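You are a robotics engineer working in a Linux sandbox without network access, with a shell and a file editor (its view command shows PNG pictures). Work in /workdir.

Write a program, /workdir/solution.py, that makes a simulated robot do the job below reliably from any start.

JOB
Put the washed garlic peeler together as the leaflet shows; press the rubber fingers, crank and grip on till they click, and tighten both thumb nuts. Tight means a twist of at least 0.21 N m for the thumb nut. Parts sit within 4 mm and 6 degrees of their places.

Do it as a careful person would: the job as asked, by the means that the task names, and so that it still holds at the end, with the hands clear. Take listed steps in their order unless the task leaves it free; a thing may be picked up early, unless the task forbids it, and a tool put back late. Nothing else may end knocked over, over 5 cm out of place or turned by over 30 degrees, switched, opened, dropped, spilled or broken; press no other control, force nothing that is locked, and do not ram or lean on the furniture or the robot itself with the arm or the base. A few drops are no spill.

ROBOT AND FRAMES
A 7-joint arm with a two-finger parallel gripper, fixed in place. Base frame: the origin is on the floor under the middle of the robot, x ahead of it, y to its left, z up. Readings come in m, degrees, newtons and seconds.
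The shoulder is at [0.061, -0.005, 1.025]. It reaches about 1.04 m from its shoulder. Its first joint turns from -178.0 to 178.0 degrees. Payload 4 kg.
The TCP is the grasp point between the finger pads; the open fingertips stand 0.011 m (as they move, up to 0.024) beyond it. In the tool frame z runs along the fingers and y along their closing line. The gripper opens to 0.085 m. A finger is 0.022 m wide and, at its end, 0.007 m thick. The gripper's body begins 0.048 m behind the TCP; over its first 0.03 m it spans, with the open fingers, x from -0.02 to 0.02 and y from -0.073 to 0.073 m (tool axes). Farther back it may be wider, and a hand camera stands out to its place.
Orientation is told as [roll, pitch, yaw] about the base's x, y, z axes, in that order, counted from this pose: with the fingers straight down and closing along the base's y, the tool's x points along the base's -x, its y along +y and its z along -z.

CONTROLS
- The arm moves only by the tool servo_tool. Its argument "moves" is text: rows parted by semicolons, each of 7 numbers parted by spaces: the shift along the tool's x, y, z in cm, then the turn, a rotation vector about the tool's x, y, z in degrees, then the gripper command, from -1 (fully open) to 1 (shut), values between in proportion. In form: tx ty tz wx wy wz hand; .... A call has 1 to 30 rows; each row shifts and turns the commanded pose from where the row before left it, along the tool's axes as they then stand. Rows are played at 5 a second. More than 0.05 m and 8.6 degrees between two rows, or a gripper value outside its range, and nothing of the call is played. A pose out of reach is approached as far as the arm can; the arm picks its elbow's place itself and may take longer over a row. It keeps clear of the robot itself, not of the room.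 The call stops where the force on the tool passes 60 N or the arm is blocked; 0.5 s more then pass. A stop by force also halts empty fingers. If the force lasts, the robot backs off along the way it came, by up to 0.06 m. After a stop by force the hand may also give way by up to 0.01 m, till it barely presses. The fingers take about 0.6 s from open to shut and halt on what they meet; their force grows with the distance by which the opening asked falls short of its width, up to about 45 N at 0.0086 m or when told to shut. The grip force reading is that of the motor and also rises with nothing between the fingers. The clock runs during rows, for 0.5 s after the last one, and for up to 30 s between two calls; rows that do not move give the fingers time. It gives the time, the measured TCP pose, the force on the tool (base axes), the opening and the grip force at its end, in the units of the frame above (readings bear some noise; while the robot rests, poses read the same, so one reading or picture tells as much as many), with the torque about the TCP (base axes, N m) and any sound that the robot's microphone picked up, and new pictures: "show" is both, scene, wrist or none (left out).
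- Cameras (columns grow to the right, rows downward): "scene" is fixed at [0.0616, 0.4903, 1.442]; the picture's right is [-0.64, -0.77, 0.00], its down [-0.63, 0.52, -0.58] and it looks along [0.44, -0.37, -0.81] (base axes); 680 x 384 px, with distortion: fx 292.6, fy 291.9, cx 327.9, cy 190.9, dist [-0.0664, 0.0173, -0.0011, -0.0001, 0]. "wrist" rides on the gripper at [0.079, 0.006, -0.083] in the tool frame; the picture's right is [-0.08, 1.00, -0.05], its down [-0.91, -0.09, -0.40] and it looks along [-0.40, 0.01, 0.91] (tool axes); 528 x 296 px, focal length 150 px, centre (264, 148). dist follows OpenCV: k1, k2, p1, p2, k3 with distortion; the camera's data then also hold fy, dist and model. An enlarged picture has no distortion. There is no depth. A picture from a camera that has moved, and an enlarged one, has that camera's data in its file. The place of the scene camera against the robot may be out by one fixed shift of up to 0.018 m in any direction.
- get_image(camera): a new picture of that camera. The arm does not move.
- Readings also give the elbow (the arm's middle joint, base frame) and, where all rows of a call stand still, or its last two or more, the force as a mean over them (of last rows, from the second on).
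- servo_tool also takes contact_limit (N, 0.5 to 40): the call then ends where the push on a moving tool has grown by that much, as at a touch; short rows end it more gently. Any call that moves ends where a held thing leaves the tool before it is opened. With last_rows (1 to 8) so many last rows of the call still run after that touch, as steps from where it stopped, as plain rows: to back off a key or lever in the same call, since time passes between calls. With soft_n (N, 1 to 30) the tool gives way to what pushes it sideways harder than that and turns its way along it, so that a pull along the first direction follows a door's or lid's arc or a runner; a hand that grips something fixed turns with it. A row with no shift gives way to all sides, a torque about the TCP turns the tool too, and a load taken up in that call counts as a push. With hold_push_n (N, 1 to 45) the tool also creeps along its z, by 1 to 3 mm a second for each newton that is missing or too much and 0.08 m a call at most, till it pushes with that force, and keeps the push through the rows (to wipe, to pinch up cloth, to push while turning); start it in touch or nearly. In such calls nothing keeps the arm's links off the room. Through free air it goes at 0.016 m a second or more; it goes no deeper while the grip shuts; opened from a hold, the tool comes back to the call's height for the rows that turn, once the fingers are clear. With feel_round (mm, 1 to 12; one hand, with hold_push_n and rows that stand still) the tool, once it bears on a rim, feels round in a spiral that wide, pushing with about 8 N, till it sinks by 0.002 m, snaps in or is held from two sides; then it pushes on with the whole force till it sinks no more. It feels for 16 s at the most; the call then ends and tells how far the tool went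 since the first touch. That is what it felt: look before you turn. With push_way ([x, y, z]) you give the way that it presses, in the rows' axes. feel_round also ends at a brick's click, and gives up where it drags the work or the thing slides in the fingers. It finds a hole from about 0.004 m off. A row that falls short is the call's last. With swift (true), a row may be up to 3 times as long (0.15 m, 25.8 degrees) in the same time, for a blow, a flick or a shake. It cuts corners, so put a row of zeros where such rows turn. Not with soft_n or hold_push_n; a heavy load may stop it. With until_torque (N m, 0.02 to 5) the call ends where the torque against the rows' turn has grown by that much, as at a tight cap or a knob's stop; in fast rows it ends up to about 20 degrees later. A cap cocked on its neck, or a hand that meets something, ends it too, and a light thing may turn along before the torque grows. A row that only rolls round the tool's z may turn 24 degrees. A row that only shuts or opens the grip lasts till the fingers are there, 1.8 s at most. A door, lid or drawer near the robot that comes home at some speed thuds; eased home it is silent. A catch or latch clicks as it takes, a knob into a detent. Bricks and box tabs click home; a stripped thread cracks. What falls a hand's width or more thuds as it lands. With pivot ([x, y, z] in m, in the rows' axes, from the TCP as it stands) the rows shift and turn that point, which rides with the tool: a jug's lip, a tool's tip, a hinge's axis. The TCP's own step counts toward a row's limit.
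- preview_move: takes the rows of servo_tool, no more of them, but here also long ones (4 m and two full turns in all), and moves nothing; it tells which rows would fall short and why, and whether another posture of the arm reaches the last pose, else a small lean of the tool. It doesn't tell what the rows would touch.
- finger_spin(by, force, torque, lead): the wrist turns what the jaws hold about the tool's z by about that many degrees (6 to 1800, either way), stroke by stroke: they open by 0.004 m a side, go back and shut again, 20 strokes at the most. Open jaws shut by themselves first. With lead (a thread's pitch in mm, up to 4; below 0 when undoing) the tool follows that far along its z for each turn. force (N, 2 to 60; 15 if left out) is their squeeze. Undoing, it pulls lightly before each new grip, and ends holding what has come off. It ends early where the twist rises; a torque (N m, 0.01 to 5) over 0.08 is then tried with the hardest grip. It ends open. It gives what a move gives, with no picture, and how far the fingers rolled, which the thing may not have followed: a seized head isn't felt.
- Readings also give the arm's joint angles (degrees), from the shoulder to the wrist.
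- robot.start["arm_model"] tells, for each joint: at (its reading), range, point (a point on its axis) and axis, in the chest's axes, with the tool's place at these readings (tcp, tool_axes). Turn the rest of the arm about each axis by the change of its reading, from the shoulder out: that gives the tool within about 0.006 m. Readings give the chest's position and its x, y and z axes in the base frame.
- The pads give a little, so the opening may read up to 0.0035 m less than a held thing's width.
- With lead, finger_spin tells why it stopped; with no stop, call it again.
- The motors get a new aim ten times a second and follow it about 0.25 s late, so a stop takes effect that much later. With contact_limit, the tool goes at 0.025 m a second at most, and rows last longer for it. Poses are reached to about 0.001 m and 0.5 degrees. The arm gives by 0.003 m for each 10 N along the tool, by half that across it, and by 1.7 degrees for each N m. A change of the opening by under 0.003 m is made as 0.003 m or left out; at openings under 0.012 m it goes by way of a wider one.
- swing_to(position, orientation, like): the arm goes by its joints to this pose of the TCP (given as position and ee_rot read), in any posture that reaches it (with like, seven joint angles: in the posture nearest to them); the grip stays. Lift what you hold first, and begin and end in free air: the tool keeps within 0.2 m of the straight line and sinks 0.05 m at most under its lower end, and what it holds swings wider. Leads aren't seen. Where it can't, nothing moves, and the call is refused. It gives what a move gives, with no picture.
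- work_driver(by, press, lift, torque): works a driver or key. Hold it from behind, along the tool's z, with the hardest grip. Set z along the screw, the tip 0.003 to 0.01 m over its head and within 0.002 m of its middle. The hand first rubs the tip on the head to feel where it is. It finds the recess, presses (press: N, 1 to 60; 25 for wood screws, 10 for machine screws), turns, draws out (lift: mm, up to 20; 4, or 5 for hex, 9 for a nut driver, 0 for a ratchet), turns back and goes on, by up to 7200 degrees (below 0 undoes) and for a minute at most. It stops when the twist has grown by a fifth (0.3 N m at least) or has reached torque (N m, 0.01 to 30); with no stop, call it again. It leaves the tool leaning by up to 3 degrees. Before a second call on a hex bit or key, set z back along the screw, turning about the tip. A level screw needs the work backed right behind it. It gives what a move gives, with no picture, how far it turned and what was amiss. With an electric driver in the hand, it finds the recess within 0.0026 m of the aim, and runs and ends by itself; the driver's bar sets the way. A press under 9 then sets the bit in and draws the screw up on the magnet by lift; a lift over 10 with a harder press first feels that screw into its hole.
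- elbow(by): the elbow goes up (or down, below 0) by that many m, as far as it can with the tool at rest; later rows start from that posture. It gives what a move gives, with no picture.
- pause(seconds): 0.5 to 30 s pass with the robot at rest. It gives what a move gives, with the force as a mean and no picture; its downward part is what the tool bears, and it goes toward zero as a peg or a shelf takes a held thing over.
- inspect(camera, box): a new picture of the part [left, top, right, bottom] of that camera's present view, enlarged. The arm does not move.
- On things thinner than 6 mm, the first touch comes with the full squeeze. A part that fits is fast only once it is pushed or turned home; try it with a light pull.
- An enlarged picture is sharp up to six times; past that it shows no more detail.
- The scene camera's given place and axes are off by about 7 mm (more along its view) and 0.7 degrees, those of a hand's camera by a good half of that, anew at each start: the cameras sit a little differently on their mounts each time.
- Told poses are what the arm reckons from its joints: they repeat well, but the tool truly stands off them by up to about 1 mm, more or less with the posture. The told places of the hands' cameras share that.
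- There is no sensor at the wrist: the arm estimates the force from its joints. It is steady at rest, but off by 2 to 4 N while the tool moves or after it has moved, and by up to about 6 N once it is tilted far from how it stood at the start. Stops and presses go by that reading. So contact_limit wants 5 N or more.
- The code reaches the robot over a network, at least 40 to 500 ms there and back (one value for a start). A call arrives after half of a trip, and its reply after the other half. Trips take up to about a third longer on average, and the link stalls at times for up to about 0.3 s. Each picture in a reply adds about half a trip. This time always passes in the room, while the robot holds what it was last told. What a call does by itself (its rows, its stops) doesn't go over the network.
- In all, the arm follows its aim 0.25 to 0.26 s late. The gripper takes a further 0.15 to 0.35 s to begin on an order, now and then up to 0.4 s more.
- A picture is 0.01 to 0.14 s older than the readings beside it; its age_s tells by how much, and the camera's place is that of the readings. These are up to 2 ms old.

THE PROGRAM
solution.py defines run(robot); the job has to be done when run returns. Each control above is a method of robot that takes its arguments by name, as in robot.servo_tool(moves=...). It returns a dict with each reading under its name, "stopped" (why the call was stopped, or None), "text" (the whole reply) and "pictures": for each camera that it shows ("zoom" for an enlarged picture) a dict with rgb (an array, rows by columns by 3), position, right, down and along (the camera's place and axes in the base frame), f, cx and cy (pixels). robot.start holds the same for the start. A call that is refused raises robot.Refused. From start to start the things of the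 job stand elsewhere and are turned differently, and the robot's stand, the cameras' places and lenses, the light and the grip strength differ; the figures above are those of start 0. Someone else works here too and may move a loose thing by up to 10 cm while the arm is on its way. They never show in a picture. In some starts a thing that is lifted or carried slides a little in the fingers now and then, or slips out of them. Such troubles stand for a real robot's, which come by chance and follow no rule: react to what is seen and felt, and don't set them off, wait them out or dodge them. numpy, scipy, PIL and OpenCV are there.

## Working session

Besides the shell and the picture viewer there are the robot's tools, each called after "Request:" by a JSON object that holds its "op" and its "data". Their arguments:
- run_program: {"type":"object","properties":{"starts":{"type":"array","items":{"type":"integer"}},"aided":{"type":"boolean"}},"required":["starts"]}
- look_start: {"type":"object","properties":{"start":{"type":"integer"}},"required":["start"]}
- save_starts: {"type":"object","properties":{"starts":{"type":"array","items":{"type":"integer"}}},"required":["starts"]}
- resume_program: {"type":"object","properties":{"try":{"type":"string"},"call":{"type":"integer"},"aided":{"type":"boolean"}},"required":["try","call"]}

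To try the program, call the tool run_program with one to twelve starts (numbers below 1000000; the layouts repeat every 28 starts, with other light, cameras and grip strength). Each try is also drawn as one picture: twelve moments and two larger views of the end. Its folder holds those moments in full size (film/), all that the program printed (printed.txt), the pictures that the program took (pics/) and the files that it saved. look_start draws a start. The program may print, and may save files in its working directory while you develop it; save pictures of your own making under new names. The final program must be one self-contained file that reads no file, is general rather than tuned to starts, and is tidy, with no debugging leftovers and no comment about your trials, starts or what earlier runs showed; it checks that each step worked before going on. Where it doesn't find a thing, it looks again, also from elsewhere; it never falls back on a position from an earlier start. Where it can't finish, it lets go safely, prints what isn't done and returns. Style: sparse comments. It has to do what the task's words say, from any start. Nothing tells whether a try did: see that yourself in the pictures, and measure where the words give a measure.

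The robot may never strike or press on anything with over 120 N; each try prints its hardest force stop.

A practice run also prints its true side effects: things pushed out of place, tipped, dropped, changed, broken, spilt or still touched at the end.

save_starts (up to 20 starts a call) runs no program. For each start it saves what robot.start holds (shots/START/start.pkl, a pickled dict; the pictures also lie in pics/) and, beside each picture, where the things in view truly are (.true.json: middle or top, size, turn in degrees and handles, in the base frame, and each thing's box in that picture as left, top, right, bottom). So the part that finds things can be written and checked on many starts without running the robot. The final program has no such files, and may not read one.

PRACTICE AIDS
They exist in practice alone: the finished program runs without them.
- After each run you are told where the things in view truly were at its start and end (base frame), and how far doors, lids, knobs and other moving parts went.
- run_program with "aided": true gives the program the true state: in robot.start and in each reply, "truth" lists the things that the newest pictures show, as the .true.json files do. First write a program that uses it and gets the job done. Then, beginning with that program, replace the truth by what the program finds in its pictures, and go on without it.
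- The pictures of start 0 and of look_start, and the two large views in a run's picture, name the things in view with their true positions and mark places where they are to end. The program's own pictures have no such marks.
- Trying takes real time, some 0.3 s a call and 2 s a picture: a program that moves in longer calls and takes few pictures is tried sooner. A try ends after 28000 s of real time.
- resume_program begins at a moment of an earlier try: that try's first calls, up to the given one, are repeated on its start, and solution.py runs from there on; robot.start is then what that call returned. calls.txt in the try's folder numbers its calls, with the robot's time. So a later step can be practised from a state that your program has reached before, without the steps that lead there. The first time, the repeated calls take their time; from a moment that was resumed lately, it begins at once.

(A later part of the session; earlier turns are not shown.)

Request:
{"op": "run_program", "data": {"starts": [150,154,155,156,157,158,159,160,161,162,163,164], "aided": true}}

```text
start 150: the program ran to its end; ended at 1481 s after 789 calls; force stops 0; side effects: none; picture: runs/025_start150/film.png
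truly, at the start (base frame, m): peeler base middle [0.098, 0.496, 0.803], turned 3.0 degrees; skin pan middle [-0.146, 0.532, 0.76], turned 122.0 degrees; thrust collar middle [-0.331, 0.511, 0.755], turned -179.0 degrees; rotor middle [-0.154, 0.336, 0.799], turned -4.0 degrees; peeler drum middle [0.24, 0.675, 0.785], turned -171.0 degrees; peeler lid middle [0.303, 0.454, 0.761], turned 176.0 degrees; brass bush middle [0.154, 0.372, 0.758], turned 144.0 degrees; feed stopper middle [0.371, 0.579, 0.761], turned -174.0 degrees; rubber finger middle [0.071, 0.606, 0.757], turned 165.0 degrees; rubber finger middle [-0.316, 0.586, 0.757], turned -93.0 degrees; rubber finger middle [-0.279, 0.495, 0.757], turned 11.0 degrees; rubber finger middle [0.08, 0.374, 0.757], turned -5.0 degrees; rubber finger middle [0.04, 0.664, 0.757], turned -62.0 degrees; rubber finger middle [-0.047, 0.318, 0.757], turned -89.0 degrees; thumb nut middle [-0.094, 0.413, 0.756], turned -173.0 degrees; thumb nut middle [0.054, 0.316, 0.756], turned -65.0 degrees
truly, at the end (base frame, m): peeler base middle [0.099, 0.496, 0.803], turned 2.0 degrees; skin pan middle [0.099, 0.496, 0.773], turned -118.0 degrees; rotor middle [0.098, 0.496, 0.835], turned -1.0 degrees; peeler drum middle [0.099, 0.497, 0.801], turned -126.0 degrees; peeler lid middle [0.099, 0.496, 0.847], turned -178.0 degrees; brass bush middle [0.098, 0.497, 0.844], turned 143.0 degrees; feed stopper middle [0.097, 0.534, 0.858], turned -145.0 degrees; thumb nut middle [0.021, 0.492, 0.848], turned -121.0 degrees; thumb nut middle [0.176, 0.499, 0.848], turned 29.0 degrees; crank middle [0.07, 0.497, 0.883], turned 179.0 degrees; crank grip middle [0.043, 0.498, 0.895], turned 27.0 degrees
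The peeler is together and both nuts are tight.

start 154: the program ran to its end; ended at 618 s after 456 calls; force stops 0; side effects: none; picture: runs/025_start154/film.png
truly, at the start (base frame, m): peeler base middle [0.519, 0.324, 0.795], turned -23.0 degrees; skin pan middle [0.351, 0.579, 0.75], turned 41.0 degrees; thrust collar middle [0.604, 0.427, 0.745], turned 43.0 degrees; rotor middle [0.252, 0.38, 0.79], turned 10.0 degrees; peeler drum middle [0.727, 0.258, 0.775], turned 144.0 degrees; peeler lid middle [0.573, 0.06, 0.751], turned -73.0 degrees; brass bush middle [0.195, 0.512, 0.748], turned -16.0 degrees; feed stopper middle [0.675, 0.402, 0.751], turned 55.0 degrees; rubber finger middle [0.479, 0.167, 0.747], turned 76.0 degrees; rubber finger middle [0.304, 0.706, 0.747], turned -120.0 degrees; rubber finger middle [0.252, 0.527, 0.747], turned -129.0 degrees; rubber finger middle [0.46, 0.498, 0.747], turned 68.0 degrees; rubber finger middle [0.377, 0.351, 0.747], turned 57.0 degrees; rubber finger middle [0.354, 0.281, 0.747], turned -179.0 degrees; thumb nut middle [0.444, 0.23, 0.746], turned -107.0 degrees; thumb nut middle [0.411, 0.434, 0.746], turned -31.0 degrees
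truly, at the end (base frame, m): peeler base middle [0.519, 0.324, 0.795], turned -23.0 degrees; skin pan middle [0.519, 0.325, 0.763], turned 57.0 degrees; rotor middle [0.519, 0.325, 0.827], turned 4.0 degrees; peeler drum middle [0.727, 0.258, 0.775], turned 144.0 degrees; peeler lid middle [0.573, 0.06, 0.751], turned -73.0 degrees; brass bush middle [0.195, 0.512, 0.748], turned -16.0 degrees; feed stopper middle [0.675, 0.402, 0.751], turned 55.0 degrees; rubber finger middle [0.535, 0.357, 0.794], turned -137.0 degrees; rubber finger middle [0.503, 0.292, 0.794], turned 103.0 degrees; rubber finger middle [0.483, 0.322, 0.794], turned 180.0 degrees; rubber finger middle [0.452, 0.391, 0.76], turned 54.0 degrees; rubber finger middle [0.555, 0.327, 0.794], turned -43.0 degrees; rubber finger middle [0.499, 0.355, 0.794], turned 131.0 degrees; thumb nut middle [0.444, 0.23, 0.746], turned -107.0 degrees; thumb nut middle [0.411, 0.434, 0.746], turned -31.0 degrees; crank middle [0.823, 0.124, 0.749], turned 157.0 degrees
Trying again: the finger isn't seen in its place
Trying again: the finger lies where it can't be taken
Trying again: the finger lies where it can't be taken
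Trying again: the finger lies where it can't be taken
Trying again: the finger lies where it can't be taken
Trying again: the finger lies where it can't be taken
Trying again: the finger lies where it can't be taken
Trying again: the finger lies where it can't be taken
Trying again: the finger lies where it can't be taken
Trying again: the finger lies where it can't be taken
Trying again: the finger lies where it can't be taken
Stopped: the finger lies where it can't be taken. Not done: finger, drum, lid, bush, stopper, nut, nut, crank, grip

start 155: the program ran to its end; ended at 941 s after 618 calls; force stops 1, the hardest at 64 N; side effects: none; picture: runs/025_start155/film.png
truly, at the start (base frame, m): peeler base middle [0.426, 0.31, 0.796], turned -102.0 degrees; skin pan middle [0.355, 0.067, 0.75], turned -136.0 degrees; thrust collar middle [0.344, 0.504, 0.745], turned 0.0 degrees; rotor middle [0.316, 0.651, 0.792], turned -177.0 degrees; peeler drum middle [0.563, 0.072, 0.776], turned -160.0 degrees; peeler lid middle [0.485, 0.555, 0.751], turned 151.0 degrees; brass bush middle [0.241, 0.348, 0.747], turned 131.0 degrees; feed stopper middle [0.457, 0.076, 0.751], turned -102.0 degrees; rubber finger middle [0.6, 0.389, 0.747], turned -40.0 degrees; rubber finger middle [0.31, 0.305, 0.747], turned -164.0 degrees; rubber finger middle [0.569, 0.306, 0.747], turned 6.0 degrees; rubber finger middle [0.579, 0.442, 0.747], turned 74.0 degrees; rubber finger middle [0.343, 0.422, 0.747], turned 131.0 degrees; rubber finger middle [0.625, 0.671, 0.747], turned -86.0 degrees; thumb nut middle [0.25, 0.169, 0.746], turned -178.0 degrees; thumb nut middle [0.647, 0.459, 0.746], turned -58.0 degrees
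truly, at the end (base frame, m): peeler base middle [0.426, 0.31, 0.796], turned -102.0 degrees; skin pan middle [0.426, 0.31, 0.764], turned 163.0 degrees; thrust collar middle [0.426, 0.309, 0.771], turned -44.0 degrees; rotor middle [0.627, 0.214, 0.792], turned -15.0 degrees; peeler drum middle [0.563, 0.072, 0.776], turned -160.0 degrees; peeler lid middle [0.485, 0.555, 0.751], turned 151.0 degrees; brass bush middle [0.241, 0.348, 0.747], turned 131.0 degrees; feed stopper middle [0.457, 0.076, 0.751], turned -102.0 degrees; rubber finger middle [0.417, 0.353, 0.772], turned -100.0 degrees; rubber finger middle [0.591, 0.224, 0.758], turned -178.0 degrees; rubber finger middle [0.6, 0.182, 0.761], turned -179.0 degrees; rubber finger middle [0.403, 0.286, 0.772], turned -160.0 degrees; rubber finger middle [0.394, 0.322, 0.772], turned 76.0 degrees; rubber finger middle [0.432, 0.266, 0.772], turned -119.0 degrees; thumb nut middle [0.25, 0.169, 0.746], turned -178.0 degrees; thumb nut middle [0.647, 0.459, 0.746], turned -58.0 degrees
Trying again: the finger isn't where it was seen
Trying again: the finger isn't seen in its place
Trying again: the finger isn't where it was seen
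Trying again: the finger isn't where it was seen
Trying again: the jaws don't get down round the finger
Trying again: the jaws don't get down round the finger
Trying again: the jaws don't get down round the finger
Trying again: the jaws don't get down round the finger
Trying again: the jaws don't get down round the finger
Trying again: the finger isn't where it was seen
Trying again: the arm was stopped on its way: stopped in row 2: the force on the tool passed its limit at 64 N (the readings are from after the stop); the commanded pose is now the measured one
Trying again: the finger isn't where it was seen
Trying again: the jaws don't get down round the finger
Trying again: the finger isn't where it was seen
Stopped: the jaws don't get down round the finger. Not done: finger, drum, lid, bush, stopper, nut, nut, crank, grip

start 156: the program ran to its end; ended at 1891 s after 837 calls; force stops 0; side effects: none; picture: runs/025_start156/film.png
truly, at the start (base frame, m): peeler base middle [0.473, 0.257, 0.801], turned -60.0 degrees; skin pan middle [0.561, -0.011, 0.757], turned -38.0 degrees; thrust collar middle [0.342, 0.219, 0.752], turned -12.0 degrees; rotor middle [0.71, 0.256, 0.797], turned -9.0 degrees; peeler drum middle [0.233, 0.387, 0.782], turned -47.0 degrees; peeler lid middle [0.464, 0.543, 0.757], turned 24.0 degrees; brass bush middle [0.384, 0.389, 0.754], turned 48.0 degrees; feed stopper middle [0.823, 0.178, 0.757], turned 44.0 degrees; rubber finger middle [0.408, 0.096, 0.753], turned 5.0 degrees; rubber finger middle [0.596, 0.302, 0.753], turned -122.0 degrees; rubber finger middle [0.349, 0.488, 0.753], turned 158.0 degrees; rubber finger middle [0.571, 0.375, 0.753], turned 63.0 degrees; rubber finger middle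 [0.26, 0.626, 0.753], turned 96.0 degrees; rubber finger middle [0.204, 0.493, 0.753], turned -177.0 degrees; thumb nut middle [0.643, 0.39, 0.753], turned -61.0 degrees; thumb nut middle [0.312, 0.258, 0.753], turned -72.0 degrees
truly, at the end (base frame, m): peeler base middle [0.473, 0.257, 0.801], turned -61.0 degrees; skin pan middle [0.474, 0.257, 0.77], turned 7.0 degrees; rotor middle [0.473, 0.258, 0.834], turned -5.0 degrees; peeler drum middle [0.475, 0.257, 0.799], turned -167.0 degrees; peeler lid middle [0.474, 0.257, 0.846], turned 119.0 degrees; feed stopper middle [0.508, 0.276, 0.858], turned 44.0 degrees; thumb nut middle [0.434, 0.327, 0.848], turned 107.0 degrees; thumb nut middle [0.513, 0.187, 0.847], turned -7.0 degrees; crank middle [0.46, 0.283, 0.883], turned 118.0 degrees; crank grip middle [0.446, 0.308, 0.895], turned -105.0 degrees
Trying again: the finger isn't seen in its place
Trying again: the arm was stopped on its way: stopped in row 15: the held thing left the tool; the commanded pose is now the measured one
Trying again: the finger can't be lined up as it is held
The peeler is together and both nuts are tight.

start 157: the program ran to its end; ended at 1309 s after 718 calls; force stops 0; side effects: none; picture: runs/025_start157/film.png
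truly, at the start (base frame, m): peeler base middle [0.442, -0.113, 0.793], turned -110.0 degrees; skin pan middle [0.681, 0.196, 0.748], turned 175.0 degrees; thrust collar middle [0.476, 0.126, 0.744], turned -104.0 degrees; rotor middle [0.361, 0.078, 0.789], turned -179.0 degrees; peeler drum middle [0.541, -0.337, 0.774], turned 51.0 degrees; peeler lid middle [0.355, -0.416, 0.749], turned -124.0 degrees; brass bush middle [0.609, 0.096, 0.746], turned 59.0 degrees; feed stopper middle [0.577, 0.331, 0.749], turned 107.0 degrees; rubber finger middle [0.56, -0.128, 0.745], turned -21.0 degrees; rubber finger middle [0.399, 0.325, 0.745], turned -33.0 degrees; rubber finger middle [0.286, -0.069, 0.745], turned 167.0 degrees; rubber finger middle [0.609, -0.156, 0.745], turned 78.0 degrees; rubber finger middle [0.3, -0.189, 0.745], turned -3.0 degrees; rubber finger middle [0.298, -0.281, 0.745], turned 15.0 degrees; thumb nut middle [0.447, 0.289, 0.745], turned -52.0 degrees; thumb nut middle [0.642, -0.109, 0.745], turned -15.0 degrees
truly, at the end (base frame, m): peeler base middle [0.443, -0.113, 0.793], turned -110.0 degrees; skin pan middle [0.443, -0.113, 0.762], turned 56.0 degrees; rotor middle [0.442, -0.113, 0.826], turned -177.0 degrees; peeler drum middle [0.444, -0.113, 0.791], turned 111.0 degrees; peeler lid middle [0.443, -0.112, 0.839], turned -110.0 degrees; brass bush middle [0.443, -0.113, 0.836], turned 75.0 degrees; feed stopper middle [0.407, -0.099, 0.85], turned 78.0 degrees; thumb nut middle [0.415, -0.189, 0.84], turned 133.0 degrees; thumb nut middle [0.47, -0.037, 0.84], turned 72.0 degrees; crank middle [0.433, -0.14, 0.876], turned -108.0 degrees; crank grip middle [0.425, -0.167, 0.888], turned -179.0 degrees
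The peeler is together and both nuts are tight.

start 158: the program ran to its end; ended at 1568 s after 767 calls; force stops 0; side effects: none; picture: runs/025_start158/film.png
truly, at the start (base frame, m): peeler base middle [0.613, -0.057, 0.801], turned -175.0 degrees; skin pan middle [0.556, 0.18, 0.754], turned -1.0 degrees; thrust collar middle [0.354, 0.016, 0.749], turned -99.0 degrees; rotor middle [0.323, 0.301, 0.796], turned -94.0 degrees; peeler drum middle [0.569, -0.247, 0.781], turned 84.0 degrees; peeler lid middle [0.351, -0.381, 0.755], turned 88.0 degrees; brass bush middle [0.683, 0.17, 0.752], turned 116.0 degrees; feed stopper middle [0.67, 0.124, 0.755], turned -27.0 degrees; rubber finger middle [0.442, 0.051, 0.751], turned -10.0 degrees; rubber finger middle [0.387, 0.042, 0.751], turned 15.0 degrees; rubber finger middle [0.592, -0.423, 0.751], turned -17.0 degrees; rubber finger middle [0.538, 0.373, 0.751], turned -15.0 degrees; rubber finger middle [0.431, 0.169, 0.751], turned -79.0 degrees; rubber finger middle [0.804, -0.457, 0.751], turned -72.0 degrees; thumb nut middle [0.455, -0.282, 0.75], turned 57.0 degrees; thumb nut middle [0.351, -0.197, 0.75], turned 128.0 degrees
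truly, at the end (base frame, m): peeler base middle [0.613, -0.057, 0.801], turned -175.0 degrees; skin pan middle [0.614, -0.057, 0.768], turned -61.0 degrees; rotor middle [0.614, -0.057, 0.834], turned -95.0 degrees; peeler drum middle [0.615, -0.057, 0.798], turned 128.0 degrees; peeler lid middle [0.613, -0.057, 0.848], turned 5.0 degrees; brass bush middle [0.614, -0.057, 0.845], turned 13.0 degrees; feed stopper middle [0.617, -0.097, 0.86], turned 3.0 degrees; thumb nut middle [0.697, -0.049, 0.849], turned 34.0 degrees; thumb nut middle [0.53, -0.064, 0.849], turned 75.0 degrees; crank middle [0.643, -0.055, 0.886], turned 4.0 degrees; crank grip middle [0.672, -0.053, 0.899], turned -179.0 degrees
Trying again: the nut isn't where it was seen
The peeler is together and both nuts are tight.

start 159: the program ran to its end; ended at 1637 s after 711 calls; force stops 0; side effects: none; picture: runs/025_start159/film.png
truly, at the start (base frame, m): peeler base middle [0.492, -0.035, 0.791], turned -74.0 degrees; skin pan middle [0.482, -0.438, 0.747], turned -7.0 degrees; thrust collar middle [0.559, 0.407, 0.742], turned -93.0 degrees; rotor middle [0.45, -0.272, 0.787], turned 150.0 degrees; peeler drum middle [0.395, 0.218, 0.772], turned -30.0 degrees; peeler lid middle [0.559, 0.164, 0.748], turned 53.0 degrees; brass bush middle [0.701, 0.171, 0.744], turned 134.0 degrees; feed stopper middle [0.549, 0.305, 0.748], turned -27.0 degrees; rubber finger middle [0.754, -0.469, 0.744], turned -178.0 degrees; rubber finger middle [0.312, 0.021, 0.744], turned 130.0 degrees; rubber finger middle [0.569, -0.202, 0.744], turned 118.0 degrees; rubber finger middle [0.621, 0.026, 0.744], turned 6.0 degrees; rubber finger middle [0.618, -0.11, 0.744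], turned 44.0 degrees; rubber finger middle [0.654, 0.263, 0.744], turned 36.0 degrees; thumb nut middle [0.647, -0.225, 0.743], turned 160.0 degrees; thumb nut middle [0.66, -0.357, 0.743], turned 151.0 degrees
truly, at the end (base frame, m): peeler base middle [0.493, -0.035, 0.791], turned -74.0 degrees; skin pan middle [0.493, -0.036, 0.76], turned -67.0 degrees; rotor middle [0.493, -0.035, 0.823], turned 156.0 degrees; peeler drum middle [0.493, -0.036, 0.789], turned -135.0 degrees; peeler lid middle [0.493, -0.035, 0.836], turned 106.0 degrees; brass bush middle [0.494, -0.035, 0.833], turned 164.0 degrees; feed stopper middle [0.53, -0.025, 0.847], turned -58.0 degrees; rubber finger middle [0.464, -0.057, 0.791], turned -132.0 degrees; thumb nut middle [0.471, 0.041, 0.837], turned -21.0 degrees; thumb nut middle [0.514, -0.112, 0.837], turned -70.0 degrees; crank middle [0.487, -0.008, 0.873], turned 104.0 degrees; crank grip middle [0.48, 0.019, 0.885], turned -166.0 degrees
The peeler is together and both nuts are tight.

start 160: the program ran to its end; ended at 1158 s after 839 calls; force stops 0; side effects: none; picture: runs/025_start160/film.png
truly, at the start (base frame, m): peeler base middle [0.481, 0.287, 0.794], turned -97.0 degrees; skin pan middle [0.503, 0.521, 0.749], turned 80.0 degrees; thrust collar middle [0.376, 0.674, 0.745], turned 80.0 degrees; rotor middle [0.498, 0.697, 0.79], turned -19.0 degrees; peeler drum middle [0.587, 0.097, 0.775], turned 146.0 degrees; peeler lid middle [0.382, 0.019, 0.75], turned -91.0 degrees; brass bush middle [0.297, 0.399, 0.747], turned 15.0 degrees; feed stopper middle [0.292, 0.5, 0.75], turned 151.0 degrees; rubber finger middle [0.593, 0.372, 0.746], turned -101.0 degrees; rubber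 finger middle [0.351, 0.222, 0.746], turned 127.0 degrees; rubber finger middle [0.342, 0.448, 0.746], turned 37.0 degrees; rubber finger middle [0.731, -0.105, 0.746], turned -10.0 degrees; rubber finger middle [0.345, 0.368, 0.746], turned 53.0 degrees; thumb nut middle [0.73, 0.043, 0.746], turned 14.0 degrees; thumb nut middle [0.573, 0.585, 0.746], turned -96.0 degrees; crank middle [0.569, -0.042, 0.748], turned 47.0 degrees
truly, at the end (base frame, m): peeler base middle [0.481, 0.287, 0.794], turned -97.0 degrees; skin pan middle [0.48, 0.287, 0.763], turned 124.0 degrees; rotor middle [0.481, 0.287, 0.827], turned 14.0 degrees; peeler drum middle [0.587, 0.097, 0.775], turned 146.0 degrees; peeler lid middle [0.382, 0.019, 0.75], turned -91.0 degrees; brass bush middle [0.297, 0.399, 0.747], turned 15.0 degrees; feed stopper middle [0.292, 0.5, 0.75], turned 151.0 degrees; rubber finger middle [0.491, 0.322, 0.794], turned 44.0 degrees; rubber finger middle [0.516, 0.296, 0.794], turned 4.0 degrees; rubber finger middle [0.471, 0.252, 0.794], turned -94.0 degrees; rubber finger middle [0.455, 0.313, 0.794], turned -66.0 degrees; rubber finger middle [0.445, 0.278, 0.794], turned 176.0 degrees; rubber finger middle [0.467, 0.371, 0.76], turned -129.0 degrees; thumb nut middle [0.73, 0.043, 0.746], turned 14.0 degrees; thumb nut middle [0.573, 0.585, 0.746], turned -96.0 degrees; crank middle [0.569, -0.042, 0.748], turned 47.0 degrees
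Trying again: the finger isn't seen in its place
Trying again: the finger isn't seen in its place
Trying again: the finger isn't seen in its place
Trying again: the finger can't be lined up as it is held
Trying again: the finger isn't seen in its place
Trying again: the finger can't be lined up as it is held
Trying again: the finger isn't seen in its place
Trying again: the finger lies where it can't be taken
Trying again: the finger lies where it can't be taken
Trying again: the arm was stopped on its way: stopped in row 8: the held thing left the tool; the commanded pose is now the measured one
Trying again: the finger lies where it can't be taken
Trying again: the finger lies where it can't be taken
Trying again: the finger lies where it can't be taken
Trying again: the finger lies where it can't be taken
Trying again: the finger lies where it can't be taken
Trying again: the finger lies where it can't be taken
Trying again: the finger lies where it can't be taken
Trying again: the finger lies where it can't be taken
Trying again: the finger lies where it can't be taken
Stopped: the finger lies where it can't be taken. Not done: finger, drum, lid, bush, stopper, nut, nut, crank, grip

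start 161: the program ran to its end; ended at 1567 s after 767 calls; force stops 0; side effects: none; picture: runs/025_start161/film.png
truly, at the start (base frame, m): peeler base middle [0.553, 0.372, 0.798], turned -5.0 degrees; skin pan middle [0.368, 0.553, 0.751], turned 154.0 degrees; thrust collar middle [0.209, 0.506, 0.746], turned -41.0 degrees; rotor middle [0.912, 0.243, 0.793], turned 112.0 degrees; peeler drum middle [0.136, 0.431, 0.777], turned -104.0 degrees; peeler lid middle [0.598, 0.02, 0.752], turned -37.0 degrees; brass bush middle [0.266, 0.657, 0.748], turned -171.0 degrees; feed stopper middle [0.359, 0.396, 0.752], turned 47.0 degrees; rubber finger middle [0.723, 0.06, 0.748], turned 25.0 degrees; rubber finger middle [0.459, 0.172, 0.748], turned -4.0 degrees; rubber finger middle [0.65, 0.172, 0.748], turned -8.0 degrees; rubber finger middle [0.421, 0.217, 0.748], turned 0.0 degrees; rubber finger middle [0.184, 0.553, 0.748], turned -78.0 degrees; rubber finger middle [0.272, 0.593, 0.748], turned 163.0 degrees; thumb nut middle [0.057, 0.544, 0.747], turned -127.0 degrees; thumb nut middle [0.338, 0.73, 0.747], turned 66.0 degrees
truly, at the end (base frame, m): peeler base middle [0.553, 0.372, 0.798], turned -5.0 degrees; skin pan middle [0.553, 0.371, 0.765], turned -176.0 degrees; rotor middle [0.553, 0.372, 0.831], turned -171.0 degrees; peeler drum middle [0.554, 0.371, 0.795], turned -179.0 degrees; peeler lid middle [0.553, 0.372, 0.845], turned 175.0 degrees; brass bush middle [0.553, 0.372, 0.842], turned 142.0 degrees; feed stopper middle [0.557, 0.412, 0.857], turned 19.0 degrees; thumb nut middle [0.637, 0.364, 0.846], turned 4.0 degrees; thumb nut middle [0.47, 0.379, 0.846], turned -141.0 degrees; crank middle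 [0.524, 0.375, 0.883], turned 174.0 degrees; crank grip middle [0.495, 0.378, 0.897], turned -46.0 degrees
The peeler is together and both nuts are tight.

start 162: the program ran to its end; ended at 1208 s after 797 calls; force stops 0; side effects: none; picture: runs/025_start162/film.png
truly, at the start (base frame, m): peeler base middle [0.468, 0.302, 0.795], turned -32.0 degrees; skin pan middle [0.353, 0.595, 0.751], turned -58.0 degrees; thrust collar middle [0.841, 0.232, 0.746], turned 82.0 degrees; rotor middle [0.833, 0.347, 0.791], turned 143.0 degrees; peeler drum middle [0.138, 0.525, 0.776], turned 49.0 degrees; peeler lid middle [0.559, 0.097, 0.752], turned -91.0 degrees; brass bush middle [0.633, 0.435, 0.749], turned 25.0 degrees; feed stopper middle [0.184, 0.42, 0.752], turned -26.0 degrees; rubber finger middle [0.666, 0.24, 0.748], turned -45.0 degrees; rubber finger middle [0.435, 0.157, 0.748], turned 100.0 degrees; rubber finger middle [0.229, 0.633, 0.748], turned 112.0 degrees; rubber finger middle [0.275, 0.416, 0.748], turned 40.0 degrees; rubber finger middle [0.231, 0.351, 0.748], turned -179.0 degrees; rubber finger middle [0.283, 0.498, 0.748], turned 127.0 degrees; thumb nut middle [0.604, 0.509, 0.747], turned -20.0 degrees; thumb nut middle [0.546, 0.452, 0.747], turned 51.0 degrees
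truly, at the end (base frame, m): peeler base middle [0.468, 0.302, 0.795], turned -32.0 degrees; skin pan middle [0.468, 0.303, 0.764], turned -87.0 degrees; rotor middle [0.468, 0.303, 0.827], turned -153.0 degrees; peeler drum middle [0.138, 0.525, 0.776], turned 49.0 degrees; peeler lid middle [0.559, 0.097, 0.752], turned -91.0 degrees; brass bush middle [0.633, 0.435, 0.749], turned 25.0 degrees; feed stopper middle [0.184, 0.42, 0.752], turned -26.0 degrees; rubber finger middle [0.302, 0.361, 0.755], turned 6.0 degrees; rubber finger middle [0.438, 0.322, 0.794], turned -86.0 degrees; rubber finger middle [0.229, 0.633, 0.748], turned 112.0 degrees; rubber finger middle [0.444, 0.304, 0.787], turned -37.0 degrees; rubber finger middle [0.47, 0.338, 0.794], turned 176.0 degrees; rubber finger middle [0.283, 0.498, 0.748], turned 127.0 degrees; thumb nut middle [0.604, 0.509, 0.747], turned -20.0 degrees; thumb nut middle [0.546, 0.452, 0.747], turned 51.0 degrees; crank middle [0.773, 0.017, 0.75], turned -71.0 degrees
Trying again: the finger isn't seen in its place
Trying again: the arm was stopped on its way: out of reach
Trying again: the finger can't be lined up as it is held
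Trying again: the finger isn't seen in its place
Trying again: the finger isn't seen in its place
Trying again: the finger lies where it can't be taken
Trying again: the finger can't be held the right way
Trying again: the arm was stopped on its way: stopped in row 3: the held thing left the tool; the commanded pose is now the measured one
Trying again: the finger can't be lined up as it is held
Trying again: the finger can't be lined up as it is held
Trying again: the finger can't be lined up as it is held
Trying again: the arm was stopped on its way: stopped in row 13: the held thing left the tool; the commanded pose is now the measured one
Stopped: the finger can't be lined up as it is held. Not done: finger, finger, finger, finger, drum, lid, bush, stopper, nut, nut, crank, grip

start 163: the program ran to its end; ended at 1382 s after 787 calls; force stops 0; side effects: none; picture: runs/025_start163/film.png
truly, at the start (base frame, m): peeler base middle [0.512, -0.047, 0.797], turned -84.0 degrees; skin pan middle [0.401, -0.391, 0.754], turned -135.0 degrees; thrust collar middle [0.359, -0.014, 0.749], turned 125.0 degrees; rotor middle [0.571, -0.28, 0.793], turned -39.0 degrees; peeler drum middle [0.359, 0.344, 0.778], turned 97.0 degrees; peeler lid middle [0.501, 0.175, 0.754], turned 159.0 degrees; brass bush middle [0.295, -0.055, 0.751], turned -47.0 degrees; feed stopper middle [0.606, -0.394, 0.754], turned 13.0 degrees; rubber finger middle [0.375, -0.118, 0.75], turned 60.0 degrees; rubber finger middle [0.386, 0.183, 0.75], turned -113.0 degrees; rubber finger middle [0.469, -0.195, 0.75], turned -154.0 degrees; rubber finger middle [0.535, 0.422, 0.75], turned 177.0 degrees; rubber finger middle [0.28, 0.093, 0.75], turned 163.0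 degrees; rubber finger middle [0.647, 0.058, 0.75], turned 29.0 degrees; thumb nut middle [0.614, 0.348, 0.75], turned -171.0 degrees; thumb nut middle [0.63, 0.231, 0.75], turned -167.0 degrees
truly, at the end (base frame, m): peeler base middle [0.51, -0.047, 0.797], turned -83.0 degrees; skin pan middle [0.51, -0.047, 0.767], turned -74.0 degrees; rotor middle [0.511, -0.046, 0.828], turned -52.0 degrees; peeler drum middle [0.51, -0.048, 0.795], turned -37.0 degrees; peeler lid middle [0.511, -0.047, 0.841], turned 97.0 degrees; brass bush middle [0.511, -0.046, 0.838], turned -32.0 degrees; feed stopper middle [0.548, -0.042, 0.852], turned 89.0 degrees; thumb nut middle [0.52, -0.124, 0.842], turned 1.0 degrees; thumb nut middle [0.501, 0.031, 0.842], turned 36.0 degrees; crank middle [0.508, -0.018, 0.876], turned 96.0 degrees; crank grip middle [0.505, 0.009, 0.888], turned -165.0 degrees
Trying again: the arm was stopped on its way: stopped in row 10: the held thing left the tool; the commanded pose is now the measured one
Trying again: the jaws don't get down round the finger
Trying again: the crank didn't come up
The peeler is together and both nuts are tight.

start 164: the program ran to its end; ended at 1337 s after 743 calls; force stops 0; side effects: none; picture: runs/025_start164/film.png
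truly, at the start (base frame, m): peeler base middle [0.426, -0.168, 0.797], turned -81.0 degrees; skin pan middle [0.275, -0.434, 0.753], turned -92.0 degrees; thrust collar middle [0.528, 0.011, 0.748], turned -66.0 degrees; rotor middle [0.354, 0.139, 0.793], turned 8.0 degrees; peeler drum middle [0.466, -0.381, 0.778], turned -87.0 degrees; peeler lid middle [0.576, 0.085, 0.754], turned -59.0 degrees; brass bush middle [0.558, -0.112, 0.751], turned 9.0 degrees; feed stopper middle [0.407, -0.519, 0.754], turned 54.0 degrees; rubber finger middle [0.558, 0.195, 0.75], turned -171.0 degrees; rubber finger middle [0.538, -0.279, 0.75], turned 173.0 degrees; rubber finger middle [0.315, -0.092, 0.75], turned 94.0 degrees; rubber finger middle [0.463, 0.134, 0.75], turned -50.0 degrees; rubber finger middle [0.608, -0.091, 0.75], turned -89.0 degrees; rubber finger middle [0.318, 0.017, 0.75], turned 18.0 degrees; thumb nut middle [0.413, 0.234, 0.749], turned -175.0 degrees; thumb nut middle [0.368, 0.027, 0.749], turned -127.0 degrees
truly, at the end (base frame, m): peeler base middle [0.426, -0.168, 0.797], turned -81.0 degrees; skin pan middle [0.426, -0.169, 0.766], turned -17.0 degrees; rotor middle [0.426, -0.169, 0.829], turned 12.0 degrees; peeler drum middle [0.426, -0.169, 0.795], turned -12.0 degrees; peeler lid middle [0.426, -0.169, 0.841], turned -81.0 degrees; brass bush middle [0.426, -0.169, 0.839], turned -11.0 degrees; feed stopper middle [0.39, -0.175, 0.853], turned 144.0 degrees; thumb nut middle [0.438, -0.246, 0.842], turned -17.0 degrees; thumb nut middle [0.414, -0.09, 0.842], turned -94.0 degrees; crank middle [0.43, -0.197, 0.877], turned -81.0 degrees; crank grip middle [0.435, -0.224, 0.889], turned -60.0 degrees
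Trying again: the arm was stopped on its way: stopped in row 5: the held thing left the tool; the commanded pose is now the measured one
Trying again: the arm was stopped on its way: stopped in row 1: the held thing left the tool; the commanded pose is now the measured one
The peeler is together and both nuts are tight.
```

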